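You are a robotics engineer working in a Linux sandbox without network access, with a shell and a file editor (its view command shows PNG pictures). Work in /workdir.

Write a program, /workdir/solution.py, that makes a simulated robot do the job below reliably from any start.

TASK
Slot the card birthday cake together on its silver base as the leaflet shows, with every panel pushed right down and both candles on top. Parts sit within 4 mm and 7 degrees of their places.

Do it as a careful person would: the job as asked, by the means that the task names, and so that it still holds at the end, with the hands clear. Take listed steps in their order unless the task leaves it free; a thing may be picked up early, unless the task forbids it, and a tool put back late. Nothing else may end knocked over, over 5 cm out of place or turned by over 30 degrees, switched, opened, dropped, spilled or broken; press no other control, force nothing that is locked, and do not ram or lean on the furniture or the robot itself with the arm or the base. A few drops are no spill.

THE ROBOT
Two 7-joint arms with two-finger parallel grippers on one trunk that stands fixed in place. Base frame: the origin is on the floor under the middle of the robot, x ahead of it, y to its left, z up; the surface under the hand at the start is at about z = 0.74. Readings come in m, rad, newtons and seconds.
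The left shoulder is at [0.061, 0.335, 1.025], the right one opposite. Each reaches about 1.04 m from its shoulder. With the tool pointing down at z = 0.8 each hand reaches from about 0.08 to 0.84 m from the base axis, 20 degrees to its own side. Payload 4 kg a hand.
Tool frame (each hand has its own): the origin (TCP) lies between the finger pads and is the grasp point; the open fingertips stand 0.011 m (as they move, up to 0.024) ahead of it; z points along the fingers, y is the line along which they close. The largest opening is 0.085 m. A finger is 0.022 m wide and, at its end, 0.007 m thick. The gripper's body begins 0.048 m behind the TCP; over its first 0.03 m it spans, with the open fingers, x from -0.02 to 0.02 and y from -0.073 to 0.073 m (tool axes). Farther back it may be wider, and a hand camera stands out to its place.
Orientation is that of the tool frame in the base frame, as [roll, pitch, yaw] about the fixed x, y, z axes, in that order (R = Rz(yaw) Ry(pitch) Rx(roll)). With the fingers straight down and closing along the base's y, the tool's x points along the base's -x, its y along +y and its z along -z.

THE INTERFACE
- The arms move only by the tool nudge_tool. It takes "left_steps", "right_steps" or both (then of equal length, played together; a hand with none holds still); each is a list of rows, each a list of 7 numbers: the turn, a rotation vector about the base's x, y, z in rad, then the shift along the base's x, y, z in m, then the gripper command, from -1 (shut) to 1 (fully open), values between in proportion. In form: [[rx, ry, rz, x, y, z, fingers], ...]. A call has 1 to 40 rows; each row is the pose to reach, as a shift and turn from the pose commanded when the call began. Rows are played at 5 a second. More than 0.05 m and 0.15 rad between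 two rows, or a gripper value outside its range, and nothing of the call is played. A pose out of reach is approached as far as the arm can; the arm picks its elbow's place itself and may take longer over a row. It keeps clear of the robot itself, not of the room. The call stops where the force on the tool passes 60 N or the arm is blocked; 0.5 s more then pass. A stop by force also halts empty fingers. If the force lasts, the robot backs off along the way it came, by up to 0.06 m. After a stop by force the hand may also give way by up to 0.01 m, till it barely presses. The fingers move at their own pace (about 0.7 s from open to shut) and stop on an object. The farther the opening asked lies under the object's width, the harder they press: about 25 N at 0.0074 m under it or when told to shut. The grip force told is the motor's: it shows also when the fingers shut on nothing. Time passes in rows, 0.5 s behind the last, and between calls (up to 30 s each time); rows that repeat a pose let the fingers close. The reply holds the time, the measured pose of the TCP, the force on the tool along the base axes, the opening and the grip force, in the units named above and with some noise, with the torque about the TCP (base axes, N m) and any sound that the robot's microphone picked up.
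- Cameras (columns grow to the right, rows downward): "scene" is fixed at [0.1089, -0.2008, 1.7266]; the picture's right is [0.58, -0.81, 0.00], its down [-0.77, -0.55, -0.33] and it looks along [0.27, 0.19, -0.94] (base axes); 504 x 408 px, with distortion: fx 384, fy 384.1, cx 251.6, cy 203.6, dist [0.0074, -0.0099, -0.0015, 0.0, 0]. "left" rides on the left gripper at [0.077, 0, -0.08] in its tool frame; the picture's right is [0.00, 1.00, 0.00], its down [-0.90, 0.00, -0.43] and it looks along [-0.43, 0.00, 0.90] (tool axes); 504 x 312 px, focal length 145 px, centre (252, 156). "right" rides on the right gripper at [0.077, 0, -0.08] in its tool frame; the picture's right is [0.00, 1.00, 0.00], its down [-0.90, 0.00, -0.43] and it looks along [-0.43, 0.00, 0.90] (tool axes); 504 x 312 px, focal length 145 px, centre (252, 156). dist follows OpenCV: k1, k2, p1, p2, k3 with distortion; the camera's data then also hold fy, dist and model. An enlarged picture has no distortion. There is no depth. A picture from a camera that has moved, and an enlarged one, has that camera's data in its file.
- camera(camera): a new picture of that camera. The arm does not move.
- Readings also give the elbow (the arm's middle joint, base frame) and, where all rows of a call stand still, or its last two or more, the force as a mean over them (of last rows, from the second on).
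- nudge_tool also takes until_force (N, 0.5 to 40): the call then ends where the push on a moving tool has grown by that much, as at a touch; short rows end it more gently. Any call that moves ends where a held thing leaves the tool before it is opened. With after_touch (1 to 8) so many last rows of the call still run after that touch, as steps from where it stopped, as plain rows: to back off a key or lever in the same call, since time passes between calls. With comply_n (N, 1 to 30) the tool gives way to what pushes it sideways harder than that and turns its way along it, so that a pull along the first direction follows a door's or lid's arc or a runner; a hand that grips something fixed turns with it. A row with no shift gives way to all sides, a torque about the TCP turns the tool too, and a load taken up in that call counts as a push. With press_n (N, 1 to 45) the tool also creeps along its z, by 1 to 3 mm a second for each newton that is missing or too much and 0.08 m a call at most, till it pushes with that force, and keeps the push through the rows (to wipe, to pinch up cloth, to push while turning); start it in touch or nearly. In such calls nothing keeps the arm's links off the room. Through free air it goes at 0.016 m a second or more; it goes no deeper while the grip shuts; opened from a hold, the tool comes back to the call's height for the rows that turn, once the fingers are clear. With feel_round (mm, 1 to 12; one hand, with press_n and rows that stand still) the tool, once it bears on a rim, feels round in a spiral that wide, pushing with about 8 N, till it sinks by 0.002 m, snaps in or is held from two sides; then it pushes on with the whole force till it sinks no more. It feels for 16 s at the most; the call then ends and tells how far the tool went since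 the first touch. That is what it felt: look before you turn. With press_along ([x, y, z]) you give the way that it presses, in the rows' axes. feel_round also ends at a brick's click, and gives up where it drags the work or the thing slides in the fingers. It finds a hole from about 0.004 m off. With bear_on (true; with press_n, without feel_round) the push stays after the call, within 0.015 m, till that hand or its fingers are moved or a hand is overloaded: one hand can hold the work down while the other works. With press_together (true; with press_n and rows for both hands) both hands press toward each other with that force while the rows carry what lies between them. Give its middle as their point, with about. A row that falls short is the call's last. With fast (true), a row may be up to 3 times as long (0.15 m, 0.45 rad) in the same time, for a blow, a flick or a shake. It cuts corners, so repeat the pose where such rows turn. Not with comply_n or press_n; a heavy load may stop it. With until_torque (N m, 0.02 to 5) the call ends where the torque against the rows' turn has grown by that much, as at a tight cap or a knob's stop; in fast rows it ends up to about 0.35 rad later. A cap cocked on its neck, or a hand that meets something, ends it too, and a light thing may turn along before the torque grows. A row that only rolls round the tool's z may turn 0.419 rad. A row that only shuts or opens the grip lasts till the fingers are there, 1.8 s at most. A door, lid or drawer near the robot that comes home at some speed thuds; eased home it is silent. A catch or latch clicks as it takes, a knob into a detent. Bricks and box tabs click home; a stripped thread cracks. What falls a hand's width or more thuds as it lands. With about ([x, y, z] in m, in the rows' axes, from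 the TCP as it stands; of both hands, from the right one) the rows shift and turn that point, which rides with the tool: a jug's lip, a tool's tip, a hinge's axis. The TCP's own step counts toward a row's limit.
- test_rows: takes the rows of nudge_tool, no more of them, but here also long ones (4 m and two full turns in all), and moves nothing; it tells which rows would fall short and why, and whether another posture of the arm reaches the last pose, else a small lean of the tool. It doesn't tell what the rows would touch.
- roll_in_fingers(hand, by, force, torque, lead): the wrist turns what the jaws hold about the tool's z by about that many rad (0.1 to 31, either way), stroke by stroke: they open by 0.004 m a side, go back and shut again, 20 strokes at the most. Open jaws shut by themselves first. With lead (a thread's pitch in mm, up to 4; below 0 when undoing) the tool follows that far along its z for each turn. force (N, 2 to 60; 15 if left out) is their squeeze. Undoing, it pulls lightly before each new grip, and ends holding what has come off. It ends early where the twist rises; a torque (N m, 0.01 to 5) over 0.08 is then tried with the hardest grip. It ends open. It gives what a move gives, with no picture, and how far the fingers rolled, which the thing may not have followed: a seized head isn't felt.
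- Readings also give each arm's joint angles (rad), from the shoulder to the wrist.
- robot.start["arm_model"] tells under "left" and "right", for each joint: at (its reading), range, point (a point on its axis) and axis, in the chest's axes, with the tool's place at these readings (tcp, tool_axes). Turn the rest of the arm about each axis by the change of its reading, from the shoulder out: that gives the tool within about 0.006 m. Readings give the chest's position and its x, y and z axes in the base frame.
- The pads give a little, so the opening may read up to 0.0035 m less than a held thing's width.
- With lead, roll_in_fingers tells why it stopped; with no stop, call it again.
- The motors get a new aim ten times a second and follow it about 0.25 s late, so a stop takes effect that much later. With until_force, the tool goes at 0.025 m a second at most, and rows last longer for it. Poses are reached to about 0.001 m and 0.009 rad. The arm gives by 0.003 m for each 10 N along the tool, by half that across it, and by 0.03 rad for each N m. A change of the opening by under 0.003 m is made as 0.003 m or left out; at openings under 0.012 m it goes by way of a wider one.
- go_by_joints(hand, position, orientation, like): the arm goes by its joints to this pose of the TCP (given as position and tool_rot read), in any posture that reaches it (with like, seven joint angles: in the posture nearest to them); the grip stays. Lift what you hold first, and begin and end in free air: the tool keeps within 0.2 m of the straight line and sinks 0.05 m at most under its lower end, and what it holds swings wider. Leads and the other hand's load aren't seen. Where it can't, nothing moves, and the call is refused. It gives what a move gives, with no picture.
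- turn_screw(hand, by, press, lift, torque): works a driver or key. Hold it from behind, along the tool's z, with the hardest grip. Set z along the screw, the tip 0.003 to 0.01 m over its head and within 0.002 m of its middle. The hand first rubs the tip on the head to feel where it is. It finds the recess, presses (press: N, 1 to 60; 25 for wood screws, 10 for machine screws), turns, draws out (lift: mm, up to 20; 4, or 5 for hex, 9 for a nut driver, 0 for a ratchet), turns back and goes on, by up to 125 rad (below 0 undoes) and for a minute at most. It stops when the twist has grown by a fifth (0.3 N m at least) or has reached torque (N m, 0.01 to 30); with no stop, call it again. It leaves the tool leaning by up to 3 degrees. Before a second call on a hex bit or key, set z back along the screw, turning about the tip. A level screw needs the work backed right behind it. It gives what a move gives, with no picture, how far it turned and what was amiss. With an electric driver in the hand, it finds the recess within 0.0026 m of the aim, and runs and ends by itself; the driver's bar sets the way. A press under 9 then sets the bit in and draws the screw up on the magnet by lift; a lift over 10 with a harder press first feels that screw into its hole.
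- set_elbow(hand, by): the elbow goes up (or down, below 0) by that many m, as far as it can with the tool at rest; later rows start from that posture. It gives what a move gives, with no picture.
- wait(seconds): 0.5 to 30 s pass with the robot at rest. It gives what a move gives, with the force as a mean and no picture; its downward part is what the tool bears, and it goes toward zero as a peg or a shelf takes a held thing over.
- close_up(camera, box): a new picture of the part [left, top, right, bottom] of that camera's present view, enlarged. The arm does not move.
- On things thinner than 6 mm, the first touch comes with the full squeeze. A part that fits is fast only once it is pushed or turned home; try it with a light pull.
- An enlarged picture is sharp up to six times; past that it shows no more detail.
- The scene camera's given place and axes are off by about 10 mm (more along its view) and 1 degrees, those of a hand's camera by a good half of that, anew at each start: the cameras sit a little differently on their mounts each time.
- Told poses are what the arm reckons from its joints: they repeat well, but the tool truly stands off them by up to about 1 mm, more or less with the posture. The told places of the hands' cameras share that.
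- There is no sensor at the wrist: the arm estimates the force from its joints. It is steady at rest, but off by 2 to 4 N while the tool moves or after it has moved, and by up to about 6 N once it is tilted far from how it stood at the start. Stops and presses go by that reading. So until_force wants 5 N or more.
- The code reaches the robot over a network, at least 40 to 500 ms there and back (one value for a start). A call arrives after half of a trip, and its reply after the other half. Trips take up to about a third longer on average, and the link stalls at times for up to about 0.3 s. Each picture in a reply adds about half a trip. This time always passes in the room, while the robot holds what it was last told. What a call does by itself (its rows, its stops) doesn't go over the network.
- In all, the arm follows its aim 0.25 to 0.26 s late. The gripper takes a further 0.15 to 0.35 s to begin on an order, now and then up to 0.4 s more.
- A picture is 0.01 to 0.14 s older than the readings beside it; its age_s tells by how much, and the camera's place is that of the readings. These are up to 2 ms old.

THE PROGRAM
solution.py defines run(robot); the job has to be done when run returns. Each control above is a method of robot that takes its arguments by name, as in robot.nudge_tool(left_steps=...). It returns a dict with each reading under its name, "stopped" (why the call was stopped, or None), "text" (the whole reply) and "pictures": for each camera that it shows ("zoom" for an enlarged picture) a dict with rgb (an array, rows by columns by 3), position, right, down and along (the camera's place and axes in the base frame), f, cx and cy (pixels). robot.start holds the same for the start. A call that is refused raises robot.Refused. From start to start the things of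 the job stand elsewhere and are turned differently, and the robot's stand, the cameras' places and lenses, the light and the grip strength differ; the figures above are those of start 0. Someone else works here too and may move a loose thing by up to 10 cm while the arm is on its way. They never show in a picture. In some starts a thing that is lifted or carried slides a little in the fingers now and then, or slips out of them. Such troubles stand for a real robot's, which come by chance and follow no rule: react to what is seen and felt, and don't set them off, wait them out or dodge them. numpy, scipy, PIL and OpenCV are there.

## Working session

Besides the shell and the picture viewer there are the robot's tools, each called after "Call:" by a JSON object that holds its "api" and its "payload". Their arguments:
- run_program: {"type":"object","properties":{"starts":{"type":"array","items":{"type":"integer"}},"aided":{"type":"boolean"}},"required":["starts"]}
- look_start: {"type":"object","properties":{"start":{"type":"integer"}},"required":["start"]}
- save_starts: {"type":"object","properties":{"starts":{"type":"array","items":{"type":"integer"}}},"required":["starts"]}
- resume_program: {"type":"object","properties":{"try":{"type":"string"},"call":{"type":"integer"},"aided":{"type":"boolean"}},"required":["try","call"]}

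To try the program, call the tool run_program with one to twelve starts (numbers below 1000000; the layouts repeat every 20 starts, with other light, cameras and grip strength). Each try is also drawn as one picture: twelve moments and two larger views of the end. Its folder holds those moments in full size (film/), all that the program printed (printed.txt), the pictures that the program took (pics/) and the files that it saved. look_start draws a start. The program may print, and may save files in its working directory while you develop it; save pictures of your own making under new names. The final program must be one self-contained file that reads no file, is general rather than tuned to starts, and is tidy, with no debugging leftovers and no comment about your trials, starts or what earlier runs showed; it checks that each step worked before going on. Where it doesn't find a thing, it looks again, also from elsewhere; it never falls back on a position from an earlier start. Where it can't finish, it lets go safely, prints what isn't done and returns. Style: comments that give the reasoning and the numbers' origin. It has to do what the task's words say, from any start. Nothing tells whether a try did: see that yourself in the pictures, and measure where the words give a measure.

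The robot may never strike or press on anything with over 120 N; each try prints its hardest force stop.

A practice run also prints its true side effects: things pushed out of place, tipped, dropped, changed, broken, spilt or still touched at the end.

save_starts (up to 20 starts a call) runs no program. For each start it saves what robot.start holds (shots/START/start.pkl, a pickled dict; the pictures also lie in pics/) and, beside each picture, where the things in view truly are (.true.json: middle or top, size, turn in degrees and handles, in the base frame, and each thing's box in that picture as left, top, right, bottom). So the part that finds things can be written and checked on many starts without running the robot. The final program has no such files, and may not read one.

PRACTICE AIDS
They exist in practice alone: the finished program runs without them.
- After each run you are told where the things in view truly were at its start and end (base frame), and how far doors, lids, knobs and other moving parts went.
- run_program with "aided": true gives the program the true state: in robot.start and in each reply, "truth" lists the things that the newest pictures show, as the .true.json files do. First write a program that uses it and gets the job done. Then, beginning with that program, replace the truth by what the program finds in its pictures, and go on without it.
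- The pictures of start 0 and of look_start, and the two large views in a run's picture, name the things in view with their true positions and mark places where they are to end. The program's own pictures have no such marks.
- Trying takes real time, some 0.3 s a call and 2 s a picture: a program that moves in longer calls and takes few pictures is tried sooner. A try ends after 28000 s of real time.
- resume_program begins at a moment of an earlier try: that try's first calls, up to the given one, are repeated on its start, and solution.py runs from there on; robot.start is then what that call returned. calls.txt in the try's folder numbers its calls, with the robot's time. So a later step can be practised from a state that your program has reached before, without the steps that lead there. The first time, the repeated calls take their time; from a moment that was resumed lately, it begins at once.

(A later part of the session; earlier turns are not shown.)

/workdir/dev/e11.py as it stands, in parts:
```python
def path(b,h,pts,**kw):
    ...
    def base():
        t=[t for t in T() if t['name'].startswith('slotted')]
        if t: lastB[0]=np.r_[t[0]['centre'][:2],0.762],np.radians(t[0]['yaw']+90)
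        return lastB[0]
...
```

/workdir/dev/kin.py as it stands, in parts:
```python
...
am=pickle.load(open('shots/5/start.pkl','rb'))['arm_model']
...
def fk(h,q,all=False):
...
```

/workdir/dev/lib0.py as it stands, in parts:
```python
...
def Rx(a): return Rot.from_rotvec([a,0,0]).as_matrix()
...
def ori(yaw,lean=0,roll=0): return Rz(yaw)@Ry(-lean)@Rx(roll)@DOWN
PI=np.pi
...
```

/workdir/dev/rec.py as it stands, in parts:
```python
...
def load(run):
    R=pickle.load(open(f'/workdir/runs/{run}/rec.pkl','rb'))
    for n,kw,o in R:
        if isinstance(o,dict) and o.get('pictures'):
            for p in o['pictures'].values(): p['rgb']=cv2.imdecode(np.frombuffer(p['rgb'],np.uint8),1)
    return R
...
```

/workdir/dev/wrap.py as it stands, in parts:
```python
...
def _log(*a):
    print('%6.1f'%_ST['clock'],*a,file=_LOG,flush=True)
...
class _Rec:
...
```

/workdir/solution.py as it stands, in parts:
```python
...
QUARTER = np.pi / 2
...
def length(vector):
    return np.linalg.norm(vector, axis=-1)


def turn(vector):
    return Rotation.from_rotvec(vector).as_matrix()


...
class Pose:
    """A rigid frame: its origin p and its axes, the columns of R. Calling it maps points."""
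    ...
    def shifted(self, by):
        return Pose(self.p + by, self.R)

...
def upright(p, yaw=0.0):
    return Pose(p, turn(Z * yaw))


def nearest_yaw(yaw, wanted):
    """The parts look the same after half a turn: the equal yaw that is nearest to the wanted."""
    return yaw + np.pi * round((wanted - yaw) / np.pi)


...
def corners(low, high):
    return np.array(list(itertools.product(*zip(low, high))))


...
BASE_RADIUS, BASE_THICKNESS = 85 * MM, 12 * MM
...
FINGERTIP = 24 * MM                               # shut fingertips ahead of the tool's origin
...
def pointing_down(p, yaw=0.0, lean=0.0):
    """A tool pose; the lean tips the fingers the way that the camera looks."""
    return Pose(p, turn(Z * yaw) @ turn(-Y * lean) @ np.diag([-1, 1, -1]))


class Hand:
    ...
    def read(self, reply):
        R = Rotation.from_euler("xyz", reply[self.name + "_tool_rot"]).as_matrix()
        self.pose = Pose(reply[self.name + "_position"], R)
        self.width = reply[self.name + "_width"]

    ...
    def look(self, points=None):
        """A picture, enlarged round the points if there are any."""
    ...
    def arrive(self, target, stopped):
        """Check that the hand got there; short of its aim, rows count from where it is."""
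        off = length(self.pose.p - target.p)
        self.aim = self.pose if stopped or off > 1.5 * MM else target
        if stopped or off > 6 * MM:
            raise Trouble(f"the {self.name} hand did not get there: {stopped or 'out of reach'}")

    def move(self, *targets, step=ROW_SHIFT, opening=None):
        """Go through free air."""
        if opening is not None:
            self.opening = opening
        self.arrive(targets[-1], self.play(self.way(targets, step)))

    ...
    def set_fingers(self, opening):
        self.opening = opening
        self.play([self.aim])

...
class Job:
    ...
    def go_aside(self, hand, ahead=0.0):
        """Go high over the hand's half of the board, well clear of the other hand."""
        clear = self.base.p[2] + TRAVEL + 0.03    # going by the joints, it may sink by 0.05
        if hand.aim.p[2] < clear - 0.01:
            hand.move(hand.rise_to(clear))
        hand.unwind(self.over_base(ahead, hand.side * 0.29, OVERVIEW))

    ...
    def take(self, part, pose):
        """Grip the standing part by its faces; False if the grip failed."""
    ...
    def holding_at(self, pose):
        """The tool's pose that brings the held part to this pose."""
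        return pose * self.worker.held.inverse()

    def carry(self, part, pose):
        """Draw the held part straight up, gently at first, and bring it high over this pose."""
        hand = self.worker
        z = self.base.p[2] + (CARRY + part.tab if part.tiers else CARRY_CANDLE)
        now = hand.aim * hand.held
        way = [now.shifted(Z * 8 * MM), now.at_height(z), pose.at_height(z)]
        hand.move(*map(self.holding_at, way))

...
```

```bash
cd /workdir && ls -lt dev | head -8; cat dev/e18.py; echo ------; cat dev/e17.py; echo -----; cat runs/019_start1/calls.txt | cut -c1-150 | head -30; cat runs/019_start1/solution.py | tail -40
```

```text
total 176
-rw-r--r-- 1 agent agent 1387 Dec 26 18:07 summ.py
-rw-r--r-- 1 agent agent 3796 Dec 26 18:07 wrap.py
-rw-r--r-- 1 agent agent 2135 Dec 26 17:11 e19.py
-rw-r--r-- 1 agent agent  614 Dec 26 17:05 t9.py
-rw-r--r-- 1 agent agent  832 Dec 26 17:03 e18.py
-rw-r--r-- 1 agent agent 1966 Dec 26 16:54 e17.py
-rw-r--r-- 1 agent agent 2067 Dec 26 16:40 e16.py
def run(robot):
    job=Job(robot); L,R=job.hands
    L.unwind([.47,.3,1.1]); R.unwind([.47,-.3,1.1])
    P=np.array([0.47,0.07,0.93])
    R.move(pointing_down([.47,-.1,1.0],R.inward,0.7))
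    R.move(pointing_down([.47,-.04,.9],R.inward,0.9))
    import pickle
    out={}
    for tag,yaw in (('a',2),('b',3)):
        for w in (0,.006,.014):
            L.move(pointing_down(P,yaw*QUARTER),opening=w); L.set_fingers(w)
            v=R.look(P+corners([-.07,-.0,-.03],[.07,0,.07]))
            ax=Y if tag=='b' else X
            us=np.arange(-70,70,.2)*MM; zs=np.arange(80,-35,-.2)*MM
            pts=L.pose.p+us[None,:,None]*X+zs[:,None,None]*Z
            im=np.stack([v.sample(v.rgb[...,c],pts,0) for c in range(3)],-1)
            out[tag,w]=im; print(tag,w,L.width,v.camera.p-L.pose.p)
    pickle.dump(out,open('out.pkl','wb'))
------
def run(robot):
    b=Bot(robot); b.v=False
    def tr(n): 
        t=[t for t in b.last['truth'] if t['name'].startswith(n)]
        return t[0] if t else None
    def card():
        t=tr('tall pink'); s=tr('slotted')
        return (t['centre'],t['yaw'],t['tilt'],t['foot_top_z'],s and s['centre'][1]) if t else None
    f=open('log.txt','w')
    def say(tag):
        o=b.last; print(tag,o['left_position'][1:],np.round(o['left_ft_force'],1).tolist()[1:],card(),file=f,flush=True)
    def mv(p=None,**k): return b.move('left',p,**k)
    H=.097; w=.022
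    for lean0,beta,sl in ((.11,PI/2,1),(.11,0,1),(0,0,.5),(.11,0,.5),(.11,PI/4,1),(.11,PI/2,1)):
        c=np.array(tr('tall pink')['centre']); B=np.array(tr('slotted')['centre'])
        rim=B[1]+.085; z0=[.75]
        def tool(r,z,s=0,lean=lean0,beta=beta):
            R=Rz(beta-PI/2)@Rx(-lean)@ori(PI)
            corner=np.array([-.011,-w/2,.0235-s])
            off=np.array([.011*np.sin(beta),0,0])*0
            return np.array([c[0],rim+r,z0[0]+z])-R@corner+off,R
        r0=c[1]+H/2-rim+.004
        p,R=tool(r0,.012)
        print('---',lean0,beta,sl,'corner check',(R@[-.011,-w/2,0]).round(3),file=f)
        mv(p+[0,0,.04],R=R,g=gw(w)); mv(p)
        o=mv(tool(r0,-.008)[0],step=.002,until_force=5); say('touch')
        z0[0]+=o['left_position'][2]-tool(r0,0)[0][2]
        path=[tool(r,-.0004) for r in np.linspace(r0,H-.002,6)]
        for z in (.002,.005,.009,.014,.02,.027,.035,.043,.051,.058,.064):
            t=np.arcsin(z/H); delta=.002+np.interp(z,[0,.009,.02,.064],np.array([0,.007,.011,.013])*sl)
            path.append(tool(.002*np.sin(t)+H*np.cos(t)-delta,z,np.interp(z,[.051,.064],[0,.003])))
        rows=[[*map(float,Rot.from_matrix(R@b.R['left'].T).as_rotvec()),*map(float,p-b.p['left']),gw(w)] for p,R in path]
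        b.last=robot.nudge_tool(left_steps=rows); b.p['left'],b.R['left']=path[-1]; say('raised')
        mv(tool(H-.01,.02)[0]); mv(tool(H+.01,.02)[0]); say('back')
-----
1 5.3 s go_by_joints
2 8.2 s nudge_tool
3 9.4 s nudge_tool
4 11.8 s nudge_tool
5 11.8 s close_up
6 13.6 s nudge_tool
7 13.7 s close_up
8 15.5 s nudge_tool
9 15.6 s close_up
10 17.4 s nudge_tool
11 17.4 s close_up
12 18.2 s nudge_tool
13 20.6 s nudge_tool
14 22.0 s nudge_tool
15 23.3 s nudge_tool
16 24.9 s nudge_tool
17 28.5 s nudge_tool
18 30.0 s nudge_tool
19 31.8 s nudge_tool
20 33.0 s nudge_tool
21 34.1 s nudge_tool
22 35.9 s nudge_tool
23 37.2 s nudge_tool
24 39.3 s nudge_tool
25 40.7 s nudge_tool
26 42.5 s nudge_tool
27 44.5 s nudge_tool
28 46.5 s nudge_tool
29 47.4 s nudge_tool
30 47.5 s camera
    u,v=proj(campic(b,h),P)[0]; w=252/zoom; hh=156/zoom
    u=np.clip(u,w,504-w); v=np.clip(v,hh,312-hh)
    return [float(u-w),float(v-hh),float(u+w),float(v+hh)]
def run(robot):
    b=Bot(robot); b.v=False
    def tr(n): 
        t=[t for t in b.last['truth'] if t['name'].startswith(n)]
        return t[0] if t else None
    def card():
        t=tr('tall pink'); s=tr('slotted')
        return (t['centre'],t['yaw'],t['tilt'],t['foot_top_z'],s and s['centre'][:2]) if t else None
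    def mv(tag,p=None,**k):
        o=b.move('left',p,**k)
        if 'press_n' in k: b.p['left']=np.array(o['left_position'])
        print(tag,o['left_position'],np.round(o['left_ft_force'],1).tolist(),o['left_width'],card())
        return o
    def goj(h,p,R,like):
        o=robot.go_by_joints(hand=h,position=np.array(p).tolist(),orientation=Rot.from_matrix(R).as_euler('xyz').tolist(),like=like); b.last=o; b.p[h]=np.array(p); b.R[h]=R
    c=np.array(card()[0]); B=np.array(tr('slotted')['centre'])
    goj('left',[B[0],B[1]+.02,1.0],ori(PI/2),[0,0.3,0,1.6,0,1.3,1.57])
    b.move('right',[B[0],B[1]-.24,1.0],ori(-PI),); b.move('right',[B[0],B[1]-.2,0.97],ori(-1.5*PI,0.9))
    for w in (0,.006,.014,.03):
        b.move('left',g=gw(w),hold=3); print(w,b.last['left_width'])
        b.shot('right','prof%d'%(w*1000),boxat(b,'right',b.p['left']+[0,0,.03],3))
    b.move('right',[B[0],B[1]-.3,1.05],ori(-PI))
    g=np.r_[c[:2],0.847-0.02+0.024]
    b.move('left',g+[0,0,.1],g=gw(.022)); b.move('left',g); b.move('left',g=-1,hold=0); b.move('left',g+[0,0,.13])
    foot=np.array([B[0],B[1]+.10,.752])
    b.move('left',foot+[0,0,.23],ori(PI)); b.move('left',foot+[0,0,.101])
    R=Rx(-.5)@ori(PI); b.move('left',foot-R[:,2]*.101,R); b.move('left',g=gw(.03),hold=0)
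    b.move('left',b.p['left']-R[:,2]*.05); mv('laid',foot+[0,.05,.15],R=ori(PI))
    c=np.array(card()[0])
    mv('over',np.r_[c[:2],.785],g=gw(.02))
    mv('press',np.r_[c[:2],.765],step=.002,until_force=6)
    mv('load',hold=3,press_n=7)
    mv('drag',b.p['left']+[-.05,0,0],step=.01,press_n=7)
    mv('turn',R=ori(PI+.4),rs=.08,press_n=7)
    mv('back',b.p['left']+[.05,-.005,0],R=ori(PI),step=.01,rs=.08,press_n=7)
    mv('up',b.p['left']+[0,0,.02])
    b.shot('left','a')
```

```bash
cd /workdir && python - <<'E'
import json,glob
f=sorted(glob.glob('shots/1/pics/*scene*.true.json'))[0]
T=json.load(open(f))
for t in (T if isinstance(T,list) else T['things']): print(t)
E
```

```text
{'name': 'low pink card panel', 'centre': [0.328, 0.305, 0.771], 'size': [0.092, 0.002, 0.043], 'yaw': -90.0, 'tilt': 0, 'foot_top_z': [0.75, 0.793], 'box': [130, 138, 163, 166]}
{'name': 'medium pink card panel', 'centre': [0.497, 0.305, 0.785], 'size': [0.135, 0.002, 0.071], 'yaw': -90.0, 'tilt': 1, 'foot_top_z': [0.75, 0.821], 'box': [170, 85, 214, 122]}
{'name': 'tall pink card panel', 'centre': [0.553, 0.305, 0.798], 'size': [0.148, 0.002, 0.097], 'yaw': -90.0, 'tilt': 1, 'foot_top_z': [0.75, 0.847], 'box': [183, 68, 229, 108]}
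{'name': 'medium pink card panel', 'centre': [0.441, 0.305, 0.785], 'size': [0.135, 0.002, 0.071], 'yaw': -90.0, 'tilt': 1, 'foot_top_z': [0.75, 0.821], 'box': [155, 100, 199, 138]}
{'name': 'low pink card panel', 'centre': [0.384, 0.305, 0.771], 'size': [0.092, 0.002, 0.043], 'yaw': -90.0, 'tilt': 0, 'foot_top_z': [0.75, 0.793], 'box': [147, 122, 177, 149]}
{'name': 'low cream card panel', 'centre': [0.384, -0.275, 0.767], 'size': [0.092, 0.002, 0.034], 'yaw': -90.0, 'tilt': 0, 'foot_top_z': [0.75, 0.784], 'box': [341, 267, 380, 296]}
{'name': 'medium cream card panel', 'centre': [0.44, -0.275, 0.781], 'size': [0.135, 0.002, 0.062], 'yaw': -90.0, 'tilt': 0, 'foot_top_z': [0.75, 0.812], 'box': [347, 241, 403, 282]}
{'name': 'tall cream card panel', 'centre': [0.552, -0.275, 0.794], 'size': [0.148, 0.002, 0.088], 'yaw': -90.0, 'tilt': 0, 'foot_top_z': [0.75, 0.838], 'box': [371, 202, 432, 245]}
{'name': 'medium cream card panel', 'centre': [0.496, -0.275, 0.781], 'size': [0.135, 0.002, 0.062], 'yaw': -90.0, 'tilt': 0, 'foot_top_z': [0.75, 0.812], 'box': [361, 222, 416, 262]}
{'name': 'low cream card panel', 'centre': [0.328, -0.275, 0.767], 'size': [0.092, 0.002, 0.034], 'yaw': -90.0, 'tilt': 0, 'foot_top_z': [0.75, 0.784], 'box': [327, 287, 366, 316]}
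{'name': 'card candle', 'centre': [0.325, 0.055, 0.777], 'size': [0.016, 0.002, 0.054], 'yaw': -90.0, 'tilt': 0, 'foot_top_z': [0.75, 0.804], 'box': [223, 209, 230, 218]}
{'name': 'card candle', 'centre': [0.325, -0.025, 0.777], 'size': [0.016, 0.002, 0.054], 'yaw': -90.0, 'tilt': 0, 'foot_top_z': [0.75, 0.804], 'box': [251, 230, 257, 238]}
{'name': 'slotted silver base', 'centre': [0.465, 0.015, 0.756], 'size': [0.17, 0.17, 0.012], 'yaw': -90.0, 'tilt': 0, 'foot_top_z': [0.75, 0.762], 'box': [241, 149, 312, 216]}
{'name': 'blue project board', 'centre': [0.44, 0.015, 0.751], 'size': [0.8, 0.32, 0.022], 'yaw': -90.0, 'tilt': 0, 'foot_top_z': [0.74, 0.762], 'box': [104, 61, 450, 354]}
{'name': 'birthday cake leaflet', 'centre': [0.76, 0.061, 0.873], 'size': [0.42, 0.193, 0.265], 'yaw': -88.0, 'tilt': 0, 'foot_top_z': [0.74, 1.005], 'box': [244, -4, 455, 154]}
```

```bash
cd /workdir && for d in 020 021 022 023 024 025; do echo "=== $d"; ls runs/${d}_start1 | tr '\n' ' '; echo; (cat runs/${d}_start1/log.txt 2>/dev/null; cat runs/${d}_start1/printed.txt) | cut -c1-150 | head -26; done
```

```text
=== 020
calls.txt film film.png printed.txt solution.py 
([0.465, 0.164, 0.751], 0.0, 90, [0.75, 0.752], [0.465, 0.015])
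over [0.4651, 0.208, 0.8369] [-0.2, -1.5, -0.7] 0.0221 ([0.465, 0.164, 0.751], 0.0, 90, [0.75, 0.752], [0.465, 0.015])
over [0.4652, 0.2077, 0.7868] [-0.1, -0.3, -0.9] 0.0221 ([0.465, 0.164, 0.751], 0.0, 90, [0.75, 0.752], [0.465, 0.015])
STOP stopped in row 8 (left hand): the force on the tool changed by as much as was asked; the commanded pose now lies on the row's line, as far along 
touch [0.4649, 0.2079, 0.7754] [0.3, 1.3, 0.6] 0.0221 ([0.465, 0.164, 0.751], 0.0, 90, [0.75, 0.752], [0.465, 0.015])
z0 [np.float64(0.7502192345328512)]
start [0.4649, 0.2065, 0.7759] [0.6, 0.9, -0.4] 0.0221 ([0.465, 0.164, 0.751], 0.0, 90, [0.75, 0.752], [0.465, 0.015])
push [0.4651, 0.1862, 0.7772] [-0.5, 3.1, 6.0] 0.0224 ([0.466, 0.149, 0.751], 0.0, 90, [0.75, 0.752], [0.465, 0.015])
12 [0.4651, 0.1828, 0.7964] [-0.2, -0.2, -1.0] None ([0.466, 0.149, 0.751], 0.0, 90, [0.75, 0.752], [0.465, 0.015])
35 [0.4654, 0.169, 0.8334] [-0.3, 0.7, 0.2] None ([0.466, 0.149, 0.751], 0.0, 90, [0.75, 0.752], [0.465, 0.015])
55 [0.4649, 0.1432, 0.8489] [0.3, 0.7, -0.6] None ([0.466, 0.149, 0.751], 0.0, 90, [0.75, 0.752], [0.465, 0.015])
75 [0.4654, 0.1116, 0.8573] [-0.6, 0.8, -0.1] None ([0.466, 0.149, 0.751], 0.0, 90, [0.75, 0.752], [0.465, 0.015])
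shut [0.4651, 0.1114, 0.8569] [-1.2, 0.8, -0.2] 0.0 ([0.466, 0.149, 0.751], 0.0, 90, [0.75, 0.752], [0.465, 0.015])
up [0.4654, 0.1115, 0.8868] [-0.7, -0.7, -1.0] 0.0 ([0.466, 0.149, 0.751], 0.0, 90, [0.75, 0.752], [0.465, 0.015])
=== 021
calls.txt film film.png printed.txt solution.py 
([0.465, 0.164, 0.751], 0.0, 90, [0.75, 0.752], [0.465, 0.015])
over [0.4653, 0.2085, 0.8067] [-0.5, 0.3, -0.6] 0.0221 ([0.465, 0.164, 0.751], 0.0, 90, [0.75, 0.752], [0.465, 0.015])
over [0.4653, 0.2083, 0.7866] [-0.2, -0.1, -0.4] 0.0221 ([0.465, 0.164, 0.751], 0.0, 90, [0.75, 0.752], [0.465, 0.015])
STOP stopped in row 8 (left hand): the force on the tool changed by as much as was asked; the commanded pose now lies on the row's line, as far along 
touch [0.4648, 0.2081, 0.7756] [-0.2, 1.0, 0.3] 0.0221 ([0.465, 0.164, 0.751], 0.0, 90, [0.75, 0.752], [0.465, 0.015])
z0 [np.float64(0.7510344703888087)]
start [0.4653, 0.2073, 0.7757] [0.7, 1.0, -0.1] 0.0221 ([0.465, 0.164, 0.751], 0.0, 90, [0.75, 0.752], [0.465, 0.015])
push [0.4653, 0.1907, 0.7757] [-0.5, 1.3, 4.2] 0.0221 ([0.465, 0.151, 0.751], 0.0, 90, [0.75, 0.752], [0.465, 0.015])
push 1.0 [0.4653, 0.1896, 0.7757] [-0.3, 1.8, 3.8] 0.0221 ([0.465, 0.15, 0.751], 0.0, 90, [0.75, 0.752], [0.465, 0.015])
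push 0.0 [0.4653, 0.1896, 0.7757] [-0.3, 1.8, 3.8] 0.0221 ([0.465, 0.15, 0.751], 0.0, 90, [0.75, 0.752], [0.465, 0.015])
push -0.5 [0.4651, 0.1884, 0.7759] [-0.1, 2.2, 4.0] 0.0221 ([0.465, 0.149, 0.751], 0.0, 90, [0.75, 0.752], [0.465, 0.015])
push -1.0 [0.4651, 0.1884, 0.7759] [-0.1, 2.2, 4.0] 0.0221 ([0.465, 0.149, 0.751], 0.0, 90, [0.75, 0.752], [0.465, 0.015])
1 [0.4649, 0.1874, 0.7777] [-1.1, 0.4, 0.8] None ([0.465, 0.148, 0.751], 0.0, 90, [0.75, 0.752], [0.465, 0.015])
3 [0.4655, 0.1873, 0.7809] [-0.3, 0.5, 0.8] None ([0.465, 0.148, 0.751], 0.0, 90, [0.75, 0.752], [0.465, 0.015])
12 [0.4657, 0.1842, 0.7961] [0.1, 0.3, -1.5] None ([0.465, 0.148, 0.751], 0.0, 90, [0.75, 0.752], [0.465, 0.015])
away [0.4652, 0.1928, 0.8056] [0.3, 0.6, 0.9] 0.0221 ([0.465, 0.148, 0.751], 0.0, 90, [0.75, 0.752], [0.465, 0.015])
([0.465, 0.148, 0.751], 0.0, 90, [0.75, 0.752], [0.465, 0.015])
over [0.4651, 0.1761, 0.8075] [-1.0, -0.4, -0.1] 0.0499 ([0.465, 0.148, 0.751], 0.0, 90, [0.75, 0.752], [0.465, 0.015])
over [0.4646, 0.1759, 0.7869] [-1.2, 0.6, 0.8] 0.0499 ([0.465, 0.148, 0.751], 0.0, 90, [0.75, 0.752], [0.465, 0.015])
STOP stopped in row 11 (left hand): the force on the tool changed by as much as was asked; the commanded pose now lies on the row's line, as far along
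touch [0.4656, 0.1758, 0.7726] [-1.5, 1.7, 1.2] 0.0499 ([0.465, 0.148, 0.751], 0.0, 90, [0.75, 0.752], [0.465, 0.015])
z0 [np.float64(0.7477612279152397)]
start [0.4653, 0.1754, 0.7726] [0.0, 2.6, 2.5] 0.0499 ([0.465, 0.148, 0.751], 0.0, 90, [0.75, 0.752], [0.465, 0.015])
push [0.4652, 0.1753, 0.7725] [0.2, 2.6, 2.7] 0.0499 ([0.465, 0.148, 0.751], 0.0, 90, [0.75, 0.752], [0.465, 0.015])
push 1.0 [0.4648, 0.1749, 0.7723] [0.2, 2.8, 2.8] 0.0499 ([0.465, 0.148, 0.751], 0.0, 90, [0.75, 0.752], [0.465, 0.015])
push 0.0 [0.4647, 0.1741, 0.7725] [-0.7, 2.9, 3.3] 0.0504 ([0.465, 0.148, 0.751], 0.0, 90, [0.75, 0.752], [0.465, 0.015])
=== 022
calls.txt film film.png log.txt printed.txt solution.py 
over [0.1929, 0.8071] [0.0, -0.6] 0.0499 ([0.164, 0.751], 0.0, 90, [0.75, 0.752], 0.015)
over [0.1929, 0.7864] [-0.2, -0.8] 0.0499 ([0.164, 0.751], 0.0, 90, [0.75, 0.752], 0.015)
touch [0.1926, 0.7725] [0.1, 1.4] 0.0499 ([0.164, 0.751], 0.0, 90, [0.75, 0.752], 0.015)
push [0.1697, 0.7742] [3.6, 4.5] 0.0504 ([0.148, 0.751], 0.0, 90, [0.75, 0.752], 0.015)
lift 2 [0.1651, 0.7751] [-0.1, 1.5] 0.0499 ([0.147, 0.751], 0.0, 90, [0.75, 0.752], 0.014)
lift 4 [0.1649, 0.7765] [0.8, 0.0] 0.0499 ([0.147, 0.751], 0.0, 90, [0.75, 0.752], 0.014)
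lift 8 [0.1642, 0.7808] [1.1, 0.3] 0.0499 ([0.147, 0.751], 0.0, 90, [0.75, 0.752], 0.014)
lift 16 [0.1622, 0.7886] [0.8, -0.7] 0.0499 ([0.147, 0.751], 0.0, 90, [0.75, 0.752], 0.014)
away [0.1744, 0.7887] [0.0, 0.9] 0.0499 ([0.147, 0.751], 0.0, 90, [0.75, 0.752], 0.014)
away [0.1744, 0.8088] [-0.8, -1.7] 0.0499 ([0.147, 0.751], 0.0, 90, [0.75, 0.752], 0.014)
over [0.1904, 0.807] [0.0, 0.2] 0.0221 ([0.147, 0.751], 0.0, 90, [0.75, 0.752], 0.014)
over [0.1906, 0.7867] [0.7, 0.2] 0.0221 ([0.147, 0.751], 0.0, 90, [0.75, 0.752], 0.014)
touch [0.1902, 0.7757] [0.8, 1.4] 0.0221 ([0.147, 0.751], 0.0, 90, [0.75, 0.752], 0.014)
push [0.1827, 0.7758] [2.0, 2.7] 0.0221 ([0.144, 0.751], 0.0, 90, [0.75, 0.752], 0.01)
lift 2 [0.1805, 0.7779] [-0.7, 0.4] 0.0221 ([0.143, 0.751], 0.0, 90, [0.75, 0.752], 0.01)
lift 4 [0.1798, 0.7793] [-0.7, 0.4] 0.0221 ([0.143, 0.751], 0.0, 90, [0.75, 0.752], 0.01)
lift 8 [0.1781, 0.7839] [0.6, -1.7] 0.0221 ([0.143, 0.751], 0.0, 90, [0.75, 0.752], 0.01)
lift 16 [0.1764, 0.7921] [0.3, -0.1] 0.0221 ([0.143, 0.751], 0.0, 90, [0.75, 0.752], 0.01)
away [0.1881, 0.7918] [0.7, -0.2] 0.0221 ([0.143, 0.751], 0.0, 90, [0.75, 0.752], 0.01)
away [0.1891, 0.8119] [0.6, 0.2] 0.0221 ([0.143, 0.751], 0.0, 90, [0.75, 0.752], 0.01)
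over [0.2055, 0.8057] [1.2, -0.3] 0.0221 ([0.143, 0.751], 0.0, 90, [0.75, 0.752], 0.01)
over [0.2054, 0.7856] [0.2, -0.5] 0.0221 ([0.143, 0.751], 0.0, 90, [0.75, 0.752], 0.01)
touch [0.206, 0.7743] [0.3, 0.8] 0.0221 ([0.143, 0.751], 0.0, 90, [0.75, 0.752], 0.01)
push [0.1985, 0.7742] [3.5, 3.6] 0.0221 ([0.14, 0.751], 0.0, 90, [0.75, 0.752], 0.006)
lift 2 [0.1951, 0.7762] [0.4, -1.3] 0.0221 ([0.136, 0.752], 0.0, 89, [0.75, 0.754], 0.003)
lift 4 [0.1945, 0.7785] [-0.7, -1.8] 0.0221 ([0.136, 0.751], 0.0, 90, [0.75, 0.752], 0.003)
=== 023
calls.txt film film.png log.txt printed.txt solution.py 
--- 0.11 1.5707963267948966 1 corner check [-0.011  0.011 -0.001]
touch [0.2093, 0.7756] [-0.4, 0.5] ([0.465, 0.164, 0.751], 0.0, 90, [0.75, 0.752], 0.015)
raised [0.1498, 0.8372] [0.9, -0.3] ([0.466, 0.148, 0.751], -1.0, 90, [0.75, 0.752], 0.014)
back [0.1979, 0.7959] [0.3, 0.9] ([0.466, 0.148, 0.751], -1.0, 90, [0.75, 0.752], 0.014)
--- 0.11 0 1 corner check [ 0.011  0.011 -0.001]
touch [0.1886, 0.7781] [0.5, 1.2] ([0.465, 0.148, 0.751], -1.0, 90, [0.75, 0.752], 0.014)
raised [0.1478, 0.8391] [0.2, -0.3] ([0.465, 0.148, 0.751], -1.0, 90, [0.75, 0.752], 0.014)
back [0.1954, 0.798] [-0.2, -0.8] ([0.465, 0.148, 0.751], -1.0, 90, [0.75, 0.752], 0.014)
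--- 0 0 0.5 corner check [ 0.011  0.011 -0.   ]
touch [0.1895, 0.7767] [1.4, 0.1] ([0.465, 0.148, 0.751], -1.0, 90, [0.75, 0.752], 0.014)
raised [0.1541, 0.8372] [0.2, 0.2] ([0.466, 0.148, 0.751], -1.0, 90, [0.75, 0.752], 0.014)
back [0.1956, 0.7962] [0.6, 0.2] ([0.466, 0.148, 0.751], -1.0, 90, [0.75, 0.752], 0.014)
--- 0.11 0 0.5 corner check [ 0.011  0.011 -0.001]
touch [0.1901, 0.7778] [0.1, 1.2] ([0.466, 0.148, 0.751], -1.0, 90, [0.75, 0.752], 0.014)
raised [0.153, 0.8386] [-0.5, -1.3] ([0.466, 0.148, 0.751], -1.0, 90, [0.75, 0.752], 0.014)
back [0.1956, 0.7976] [-0.1, -1.8] ([0.466, 0.148, 0.751], -1.0, 90, [0.75, 0.752], 0.014)
--- 0.11 0.7853981633974483 1 corner check [-0.     0.016 -0.001]
touch [0.1871, 0.7781] [-0.7, 1.0] ([0.466, 0.148, 0.751], -1.0, 90, [0.75, 0.752], 0.014)
raised [0.1439, 0.8392] [-0.4, -1.1] ([0.466, 0.148, 0.751], -1.0, 90, [0.75, 0.752], 0.014)
back [0.1916, 0.7983] [-0.1, 0.2] ([0.466, 0.148, 0.751], -1.0, 90, [0.75, 0.752], 0.014)
--- 0.11 1.5707963267948966 1 corner check [-0.011  0.011 -0.001]
touch [0.1913, 0.7757] [0.0, 1.2] ([0.466, 0.148, 0.751], -1.0, 90, [0.75, 0.752], 0.014)
raised [0.1499, 0.8365] [-0.6, 0.3] ([0.465, 0.145, 0.751], -1.0, 90, [0.75, 0.752], 0.011)
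back [0.1977, 0.7959] [-0.2, -0.8] ([0.465, 0.145, 0.751], -1.0, 90, [0.75, 0.752], 0.011)
STOP stopped in row 9 (left hand): the force on the tool changed by as much as was asked; the commanded pose now lies on the row's line, as far along 
STOP stopped in row 7 (left hand): the force on the tool changed by as much as was asked; the commanded pose now lies on the row's line, as far along 
=== 024
a0.pkl a0.png a14.pkl a14.png a6.pkl a6.png b0.pkl b0.png b14.pkl b14.png b6.pkl b6.png calls.txt film film.png pics printed.txt solution.py 
STOP None ['right hand out of reach, approached as far as the arm can: row 11 (row 11: joint 6, 7 at its end (1 is at the shoulder); short by 0.002 m 
STOP None ['right hand out of reach, approached as far as the arm can: row 1 (row 1: joint 6, 7 at its end (1 is at the shoulder); short by 0.007 m an
STOP stopped in row 5 (right hand): the arm was blocked (forearm on something outside); the commanded pose is now the measured one []
a 0 0.0 [ 0.456  -0.2809  1.0573]
a 0.006 0.0061 [ 0.456  -0.2809  1.0573]
a 0.014 0.0141 [ 0.456  -0.2809  1.0573]
b 0 0.0 [ 0.456  -0.2808  1.0573]
b 0.006 0.0061 [ 0.456  -0.2808  1.0573]
b 0.014 0.0141 [ 0.456  -0.2808  1.0573]
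=== 025
calls.txt film film.png out.pkl pics printed.txt solution.py 
a 0 0.0 [ 0.0003 -0.2192 -0.0395]
a 0.006 0.0061 [-0.0012 -0.2195 -0.0396]
a 0.014 0.0141 [-0.0004 -0.2188 -0.0398]
b 0 0.0 [-0.0005 -0.2197 -0.0394]
b 0.006 0.0061 [ 0.     -0.2191 -0.0392]
b 0.014 0.0141 [-0.0005 -0.2199 -0.0395]
```

```bash
cd /workdir && cat dev/kin.py; python - <<'E'
import json,glob,pickle,numpy as np
for s in range(20):
    f=sorted(glob.glob(f'shots/{s}/pics/*scene*.true.json'))
    if not f: continue
    T=json.load(open(f[0])); T=T if isinstance(T,list) else T['things']
    B=[t for t in T if 'slotted' in t['name']][0]; b=np.array(B['centre'][:2])
    L=[t for t in T if 'leaflet' in t['name']]; D=[t for t in T if 'board' in t['name']][0]
    L=L[0] if L else None
    P=sorted([(round((t['centre'][0]-b[0])*1e3),t['name'][0]) for t in T if 'pink' in t['name']])
    C=sorted([(round((t['centre'][0]-b[0])*1e3),t['name'][0]) for t in T if 'cream' in t['name']])
    print(s,b,B['yaw'],'board',np.round(np.array(D['centre'][:2])-b,3),D['yaw'],'leaf',L and (np.round(np.array(L['centre'][:2])-b,3),L['yaw'],L['size']),''.join(p[1] for p in P),''.join(p[1] for p in C),[t['name'] for t in T if not any(k in t['name'] for k in('card','slotted','board','leaflet'))])
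print(pickle.load(open('shots/1/start.pkl','rb'))['arm_model']['left'])
E
```

```text
import sys; sys.path.insert(0,'dev')
from lib0 import *
from scipy.optimize import least_squares
am=pickle.load(open('shots/5/start.pkl','rb'))['arm_model']
CH=np.array([0,0,1.0249])
def fk(h,q,all=False):
    m=am[h]; R=np.eye(3); t=np.zeros(3); pts=[]
    for i in range(7):
        a=np.array(m['axis'][i]); a=a/np.linalg.norm(a); p=np.array(m['point'][i])
        pts.append(R@p+t+CH)
        Q=Rot.from_rotvec(a*(q[i]-m['at'][i])).as_matrix()
        t=t+R@(p-Q@p); R=R@Q
    out=R@m['tcp']+t+CH, R@np.array(m['tool_axes']).T
    return (*out,pts) if all else out
def ik(h,p,R,q0,cost):
    def f(q):
        a,A=fk(h,q); return np.r_[(a-p)*1e3,Rot.from_matrix(A@R.T).as_rotvec()*300,cost(q)]
    return least_squares(f,q0).x
if __name__=='__main__':
    for P,lean in (([0.278,-0.34,0.797],0),([0.278,-0.37,0.797],0.29),([0.328,-0.33,0.797],0),([0.334,-0.33,0.797],0),([0.275,-0.075,0.802],0)):
        for sw in (-1.2,-0.6,0,0.6,1.2):
            R=ori(-1.5*PI,lean)
            q=ik('right',np.array(P),R,[sw*0.8,0.5,sw,2.3,-sw*.7,0.7,-1.2],lambda q:[q[2]-sw])
            print(P,lean,sw,q.round(2),fk('right',q,1)[2][3].round(3))
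0 [ 0.515 -0.035] -90.0 board [-0.025  0.   ] -90.0 leaf None llmmt llmmt []
1 [0.465 0.015] -90.0 board [-0.025  0.   ] -90.0 leaf (array([0.295, 0.046]), -88.0, [0.42, 0.193, 0.265]) llmmt llmmt []
2 [0.465 0.015] -90.0 board [-0.025  0.   ] -90.0 leaf (array([ 0.286, -0.111]), -83.0, [0.42, 0.193, 0.265]) llmmt llmmt []
3 [0.465 0.015] -90.0 board [-0.025  0.   ] -90.0 leaf (array([ 0.282, -0.084]), -98.0, [0.42, 0.193, 0.265]) llmmt llmmt []
4 [0.415 0.065] -90.0 board [-0.025  0.   ] -90.0 leaf (array([0.269, 0.068]), -90.0, [0.42, 0.193, 0.265]) llmmt llmmt []
5 [ 0.415 -0.035] -90.0 board [-0.025  0.   ] -90.0 leaf (array([0.273, 0.129]), -94.0, [0.42, 0.193, 0.265]) llmmt llmmt []
6 [ 0.465 -0.035] -90.0 board [-0.025  0.   ] -90.0 leaf (array([0.267, 0.003]), -87.0, [0.42, 0.193, 0.265]) llmmt llmmt []
7 [0.565 0.015] -90.0 board [-0.025  0.   ] -90.0 leaf (array([ 0.286, -0.062]), -95.0, [0.42, 0.193, 0.265]) llmmt llmmt []
8 [0.565 0.015] -90.0 board [-0.025  0.   ] -90.0 leaf (array([ 0.252, -0.003]), -90.0, [0.42, 0.193, 0.265]) llmmt llmmt []
9 [0.465 0.015] -90.0 board [-0.025  0.   ] -90.0 leaf (array([0.279, 0.011]), -84.0, [0.42, 0.193, 0.265]) llmmt llmmt []
10 [ 0.565 -0.035] -90.0 board [-0.025  0.   ] -90.0 leaf (array([ 0.294, -0.083]), -78.0, [0.42, 0.193, 0.265]) llmmt llmmt []
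11 [ 0.465 -0.085] -90.0 board [-0.025  0.   ] -90.0 leaf (array([0.3  , 0.062]), -76.0, [0.42, 0.193, 0.265]) llmmt llmmt []
12 [0.515 0.115] -90.0 board [-0.025  0.   ] -90.0 leaf (array([0.291, 0.038]), -85.0, [0.42, 0.193, 0.265]) llmmt llmmt []
13 [0.515 0.065] -90.0 board [-0.025  0.   ] -90.0 leaf (array([ 0.291, -0.001]), -90.0, [0.42, 0.193, 0.265]) llmmt llmmt []
14 [0.415 0.015] -90.0 board [-0.025  0.   ] -90.0 leaf (array([0.29 , 0.059]), -83.0, [0.42, 0.193, 0.265]) llmmt llmmt []
15 [0.515 0.065] -90.0 board [-0.025  0.   ] -90.0 leaf None llmmt llmmt []
16 [ 0.465 -0.035] -90.0 board [-0.025  0.   ] -90.0 leaf (array([0.259, 0.108]), -91.0, [0.42, 0.193, 0.265]) llmmt llmmt []
17 [0.565 0.065] -90.0 board [-0.025  0.   ] -90.0 leaf (array([ 0.294, -0.088]), -95.0, [0.42, 0.193, 0.265]) llmmt llmmt []
18 [0.565 0.065] -90.0 board [-0.025  0.   ] -90.0 leaf (array([0.298, 0.03 ]), -97.0, [0.42, 0.193, 0.265]) llmmt llmmt []
19 [0.465 0.015] -90.0 board [-0.025  0.   ] -90.0 leaf (array([ 0.303, -0.025]), -92.0, [0.42, 0.193, 0.265]) llmmt llmmt []
{'at': [-0.63984, 0.53477, -1.20567, 1.60239, 0.50789, 1.35839, 2.50978], 'range': [[-3.05433, 3.05433], [-2.19911, 2.19911], [-3.05433, 3.05433], [0.03491, 2.53073], [-3.05433, 3.05433], [-2.04204, 2.04204], [-3.05433, 3.05433]], 'point': [[0.06, 0.33, -0.1284], [0.0568, 0.3343, 0.0], [0.139, 0.4035, 0.181], [0.2223, 0.4626, 0.365], [0.3843, 0.3378, 0.3245], [0.468, 0.2767, 0.3024], [0.4681, 0.2763, 0.1349]], 'axis': [[0.0, 0.0, -1.0], [-0.5971, 0.8022, 0.0], [0.4089, 0.3043, 0.8604], [0.4315, 0.7663, -0.4761], [0.7908, -0.5752, -0.2091], [0.5881, 0.8088, -0.0006], [0.001, -0.0015, -1.0]], 'slides': [False, False, False, False, False, False, False], 'tcp': [0.4682, 0.2761, -0.0071], 'tool_axes': [[-1.0, -0.003, -0.001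], [-0.003, 1.0, -0.0015], [0.001, -0.0015, -1.0]]}
```

View /workdir/view/a.png

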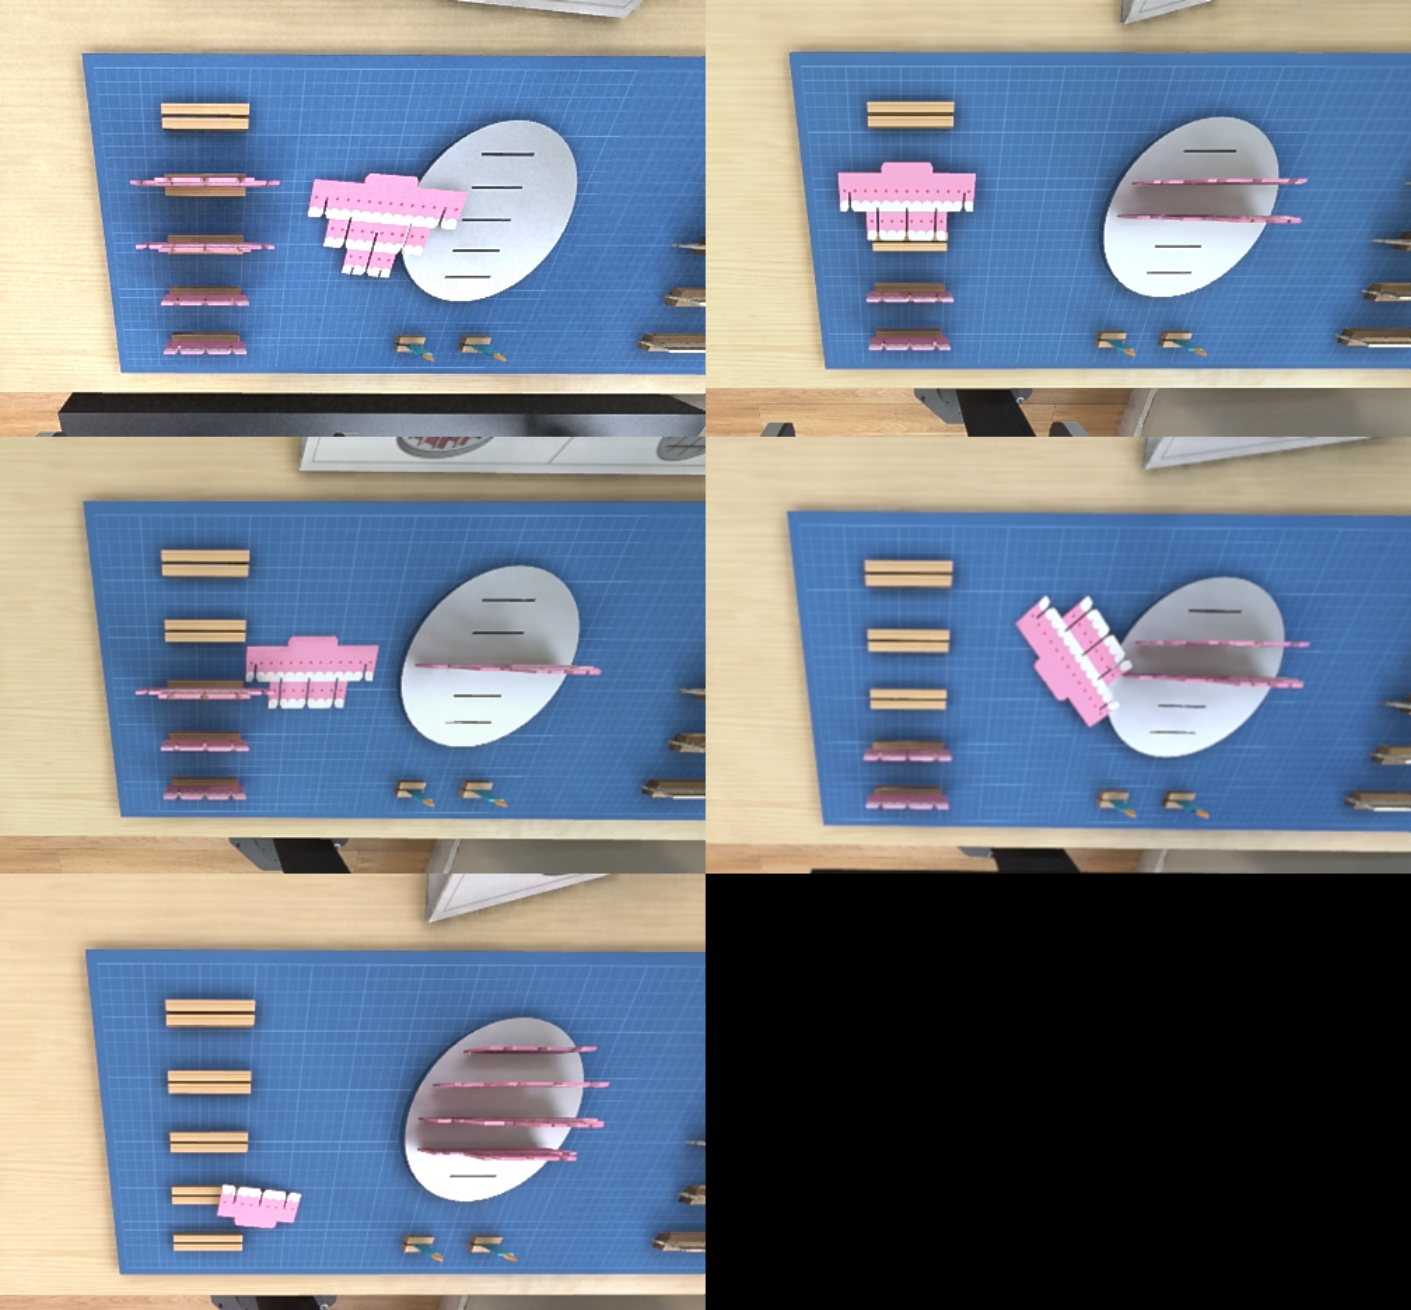

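```bash
cd /workdir && cat > dev/k2.py <<'E'
import sys; sys.path.insert(0,'dev')
from kin import *
rng=np.array(am['left']['range'])
def solve(h,p,R,n=12):
    out=[]; r=np.random.default_rng(0)
    for k in range(n):
        q0=np.array([r.uniform(-2,2),r.uniform(0,1.2),r.uniform(-1.5,1.5),r.uniform(1,2.3),r.uniform(-1.5,1.5),r.uniform(0,1.6),r.uniform(-2.8,2.8)])
        def f(q):
            a,A,P=fk(h,q,1); return np.r_[(a-p)*1e3,Rot.from_matrix(A@R.T).as_rotvec()*300,(1.45-P[3][2])*3]
        s=least_squares(f,q0,bounds=(rng[:,0]+.05,rng[:,1]-.05))
        if np.linalg.norm(s.fun[:6])<.5: out.append((fk(h,s.x,1)[2][3],s.x))
    return max(out,key=lambda e:e[0][2]) if out else None
for B in ((.415,-.035),(.415,.065),(.465,-.085),(.465,.015),(.515,.115),(.565,-.035),(.565,.065)):
  for h,s in (('right',1),('left',-1)):
    for yaw in (0,PI):
        R=Rx(s*PI/4)@ori(yaw)
        tip=np.array([B[0]-.2,B[1]+s*.17,.748]); p=tip-R[:,2]*.024
        o=solve(h,p,R,6)
        print(B,h,round(yaw,1),o and (o[0].round(2),o[1].round(2)))
E
python dev/k2.py
```

```text
(0.415, -0.035) right 0 (array([ 0.24, -0.06,  1.29]), array([ 0.99,  0.87,  0.03,  2.42,  0.54, -0.92,  1.65]))
(0.415, -0.035) right 3.1 (array([ 0.24, -0.06,  1.3 ]), array([ 0.99,  0.87,  0.03,  2.41,  0.54, -0.92, -1.49]))
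(0.415, -0.035) left 0 (array([0.21, 0.05, 1.3 ]), array([ 1.11,  0.86,  0.03,  2.22,  0.52, -0.75,  1.51]))
(0.415, -0.035) left 3.1 (array([0.21, 0.05, 1.3 ]), array([ 1.11,  0.86,  0.03,  2.22,  0.53, -0.75, -1.63]))
(0.415, 0.065) right 0 (array([ 0.2 , -0.04,  1.3 ]), array([ 1.15,  0.87,  0.03,  2.14,  0.53, -0.68,  1.45]))
(0.415, 0.065) right 3.1 (array([ 0.2 , -0.04,  1.3 ]), array([ 1.15,  0.87,  0.03,  2.14,  0.53, -0.68, -1.69]))
(0.415, 0.065) left 0 (array([0.34, 0.13, 1.27]), array([ 0.64,  0.94, -0.35,  2.48,  0.33, -0.86,  2.08]))
(0.415, 0.065) left 3.1 (array([0.33, 0.13, 1.27]), array([ 0.64,  0.94, -0.35,  2.48,  0.34, -0.86, -1.07]))
(0.465, -0.085) right 0 (array([ 0.3 , -0.12,  1.29]), array([ 0.74,  0.88,  0.03,  2.43,  0.76, -0.91,  1.71]))
(0.465, -0.085) right 3.1 (array([ 0.3 , -0.12,  1.29]), array([ 0.74,  0.88,  0.03,  2.43,  0.77, -0.91, -1.43]))
(0.465, -0.085) left 0 (array([0.23, 0.05, 1.29]), array([ 1.06,  0.89,  0.03,  2.  ,  0.73, -0.6 ,  1.31]))
(0.465, -0.085) left 3.1 (array([0.23, 0.05, 1.29]), array([ 1.06,  0.89,  0.03,  2.  ,  0.73, -0.6 , -1.83]))
(0.465, 0.015) right 0 (array([ 0.25, -0.07,  1.3 ]), array([ 0.95,  0.87,  0.03,  2.19,  0.7 , -0.73,  1.47]))
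(0.465, 0.015) right 3.1 (array([ 0.25, -0.07,  1.3 ]), array([ 0.95,  0.87,  0.03,  2.19,  0.71, -0.73, -1.67]))
(0.465, 0.015) left 0 (array([0.26, 0.08, 1.3 ]), array([ 0.9 ,  0.86,  0.03,  2.27,  0.71, -0.79,  1.54]))
(0.465, 0.015) left 3.1 (array([0.26, 0.08, 1.3 ]), array([ 0.9 ,  0.86,  0.03,  2.27,  0.71, -0.79, -1.6 ]))
(0.515, 0.115) right 0 (array([ 0.25, -0.05,  1.28]), array([ 1.  ,  0.93,  0.03,  1.82,  0.97, -0.52,  1.09]))
(0.515, 0.115) right 3.1 (array([ 0.25, -0.05,  1.28]), array([ 0.99,  0.93,  0.03,  1.82,  0.97, -0.52, -2.05]))
(0.515, 0.115) left 0 (array([0.34, 0.17, 1.3 ]), array([ 0.55,  0.87,  0.03,  2.36,  0.99, -0.85,  1.65]))
(0.515, 0.115) left 3.1 (array([0.34, 0.17, 1.3 ]), array([ 0.55,  0.87,  0.03,  2.35,  0.99, -0.85, -1.49]))
(0.565, -0.035) right 0 (array([ 0.32, -0.14,  1.29]), array([ 0.66,  0.88,  0.03,  2.08,  1.11, -0.71,  1.32]))
(0.565, -0.035) right 3.1 (array([ 0.32, -0.14,  1.29]), array([ 0.66,  0.88,  0.03,  2.08,  1.11, -0.71, -1.82]))
(0.565, -0.035) left 0 (array([0.3 , 0.1 , 1.28]), array([ 0.79,  0.91,  0.03,  1.92,  1.11, -0.62,  1.16]))
(0.565, -0.035) left 3.1 (array([0.3 , 0.1 , 1.28]), array([ 0.79,  0.91,  0.03,  1.92,  1.11, -0.62, -1.98]))
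(0.565, 0.065) right 0 (array([ 0.29, -0.08,  1.28]), array([ 0.84,  0.93,  0.03,  1.85,  1.13, -0.58,  1.08]))
(0.565, 0.065) right 3.1 (array([ 0.29, -0.08,  1.28]), array([ 0.84,  0.93,  0.03,  1.85,  1.13, -0.58, -2.06]))
(0.565, 0.065) left 0 (array([0.33, 0.15, 1.3 ]), array([ 0.59,  0.87,  0.03,  2.13,  1.13, -0.74,  1.39]))
(0.565, 0.065) left 3.1 (array([0.33, 0.15, 1.3 ]), array([ 0.6 ,  0.87,  0.03,  2.13,  1.13, -0.74, -1.76]))
```

```bash
cd /workdir && grep -h "track_base moved" runs/02[78]*/log.txt runs/01[34]*/log.txt | python -c "
import sys,re
for l in sys.stdin:
    v=[float(x) for x in re.search(r'moved \[(.*?)\]',l).group(1).split(',')]
    if max(map(abs,v))>3: print(l.strip()[:120])
"; grep -c "track_base None" runs/02[78]*/log.txt runs/01[34]*/log.txt | grep -v ":0"; grep -h "match_standing from" runs/02[78]*/log.txt | python -c "
import sys,re,numpy as np
V=np.array([[float(x) for x in re.search(r'guess \[(.*?)\]',l).group(1).split(',')] for l in sys.stdin]); print(len(V),V.std(0),np.sort(abs(V[:,:2]).max(1))[-20:])"
```

```text
157 [3.75049577 1.26609817 0.        ] [ 3.7  3.9  4.   4.3  4.4  4.4  4.6  4.7  4.9  5.2  5.3  5.3  7.3  9.
  9.3  9.6 12.9 13.  13.4 29.3]
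```

```bash
cd /workdir && cat > dev/x0.py <<'E'

# ======== dev helpers (aided) ========
def tr(name,near=None):
    T=[t for t in _ST['truth'] if t['name'].startswith(name)]
    if not T: return None
    return T[0] if near is None else min(T,key=lambda t:length(np.array(t['centre'])-near))
def st(name,near=None):
    t=tr(name,near); return t and (t['centre'],t['yaw'],t['tilt'],t['foot_top_z'])
def scene(job):
    return job.robot.camera(camera='scene')
def quick_job(robot):
    job=Job(robot); job.base=upright(np.array(tr('slotted')['centre'])+Z*.006)
    return job
def true_take(job,part,t,yaw=None):
    hand=job.worker
    pose=upright([*t['centre'][:2],job.base.p[2]-BASE_THICKNESS+part.tab],np.radians(t['yaw']))
    pose=upright(pose.p,nearest_yaw(pose.yaw,hand.side*2.5*QUARTER if yaw is None else yaw))
    assert job.take(part,pose); return pose
def lay(job,part,foot,yaw):
    """stand the held part at foot and tip it over so that its top points along yaw"""
    hand=job.worker; u=turn(Z*yaw)@X
    pose=upright([foot[0],foot[1],job.base.p[2]-BASE_THICKNESS+part.tab+.001],nearest_yaw(yaw+QUARTER,hand.neutral))
    job.carry(part,pose); hand.move(job.holding_at(pose))
    piv=pose(-Z*part.tab); R=turn(np.cross(Z,u)*.45); T=Pose(piv-R@piv,R)
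    hand.move(job.holding_at(T*pose)); hand.held=None; hand.set_fingers(.03)
    hand.move(hand.aim*Pose(-Z*.05)); hand.move(hand.aim.shifted(Z*.1))
def goj(hand,tool,like):
    r=hand.robot.go_by_joints(hand=hand.name,position=tool.p.tolist(),orientation=Rotation.from_matrix(tool.R).as_euler('xyz').tolist(),like=like)
    hand.read(r); hand.arrive(tool,r['stopped'])
E
cat > dev/x1.py <<'E'
def run(robot):
    robot=_Rec(robot); job=quick_job(robot); L,R=job.hands; B=job.base.p; edge=B[0]-.185
    job.go_aside(L); job.go_aside(R); scene(job)
    part=job.todo[0]; true_take(job,part,tr('tall pink'))
    lay(job,part,[edge+.012,B[1]+.235],-QUARTER)
    job.go_aside(L,.1); scene(job); _log('laid',st('tall pink'))
    c=np.array(tr('tall pink')['centre'])
    th=np.pi/4; w=.014
    def tool(tip,th=th,w=w):
        Rm=turn(X*th)@pointing_down([0,0,0],0).R
        return Pose(tip-Rm@[0,0,FINGERTIP]-turn(X*th)@(-Y*w/2),Rm)
    top=np.array([edge-.014,c[1]-.0485,.75])
    goj(R,tool(top+[0,-.05,.15]),[.9,.87,0,2.2,.7,-.7,1.5]); _log('at',_ST['last']['right_joint angles'],_ST['last']['right_elbow'])
    R.move(tool(top+[0,-.008,.01]),opening=w)
    R.look(top+corners([-.05]*3,[.05]*3)); scene(job)
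    _pk.dump(_REC,open('rec.pkl','wb'))
E
cat src/*.py dev/wrap.py dev/x0.py dev/x1.py > solution.py
```

```text
(no output)
```

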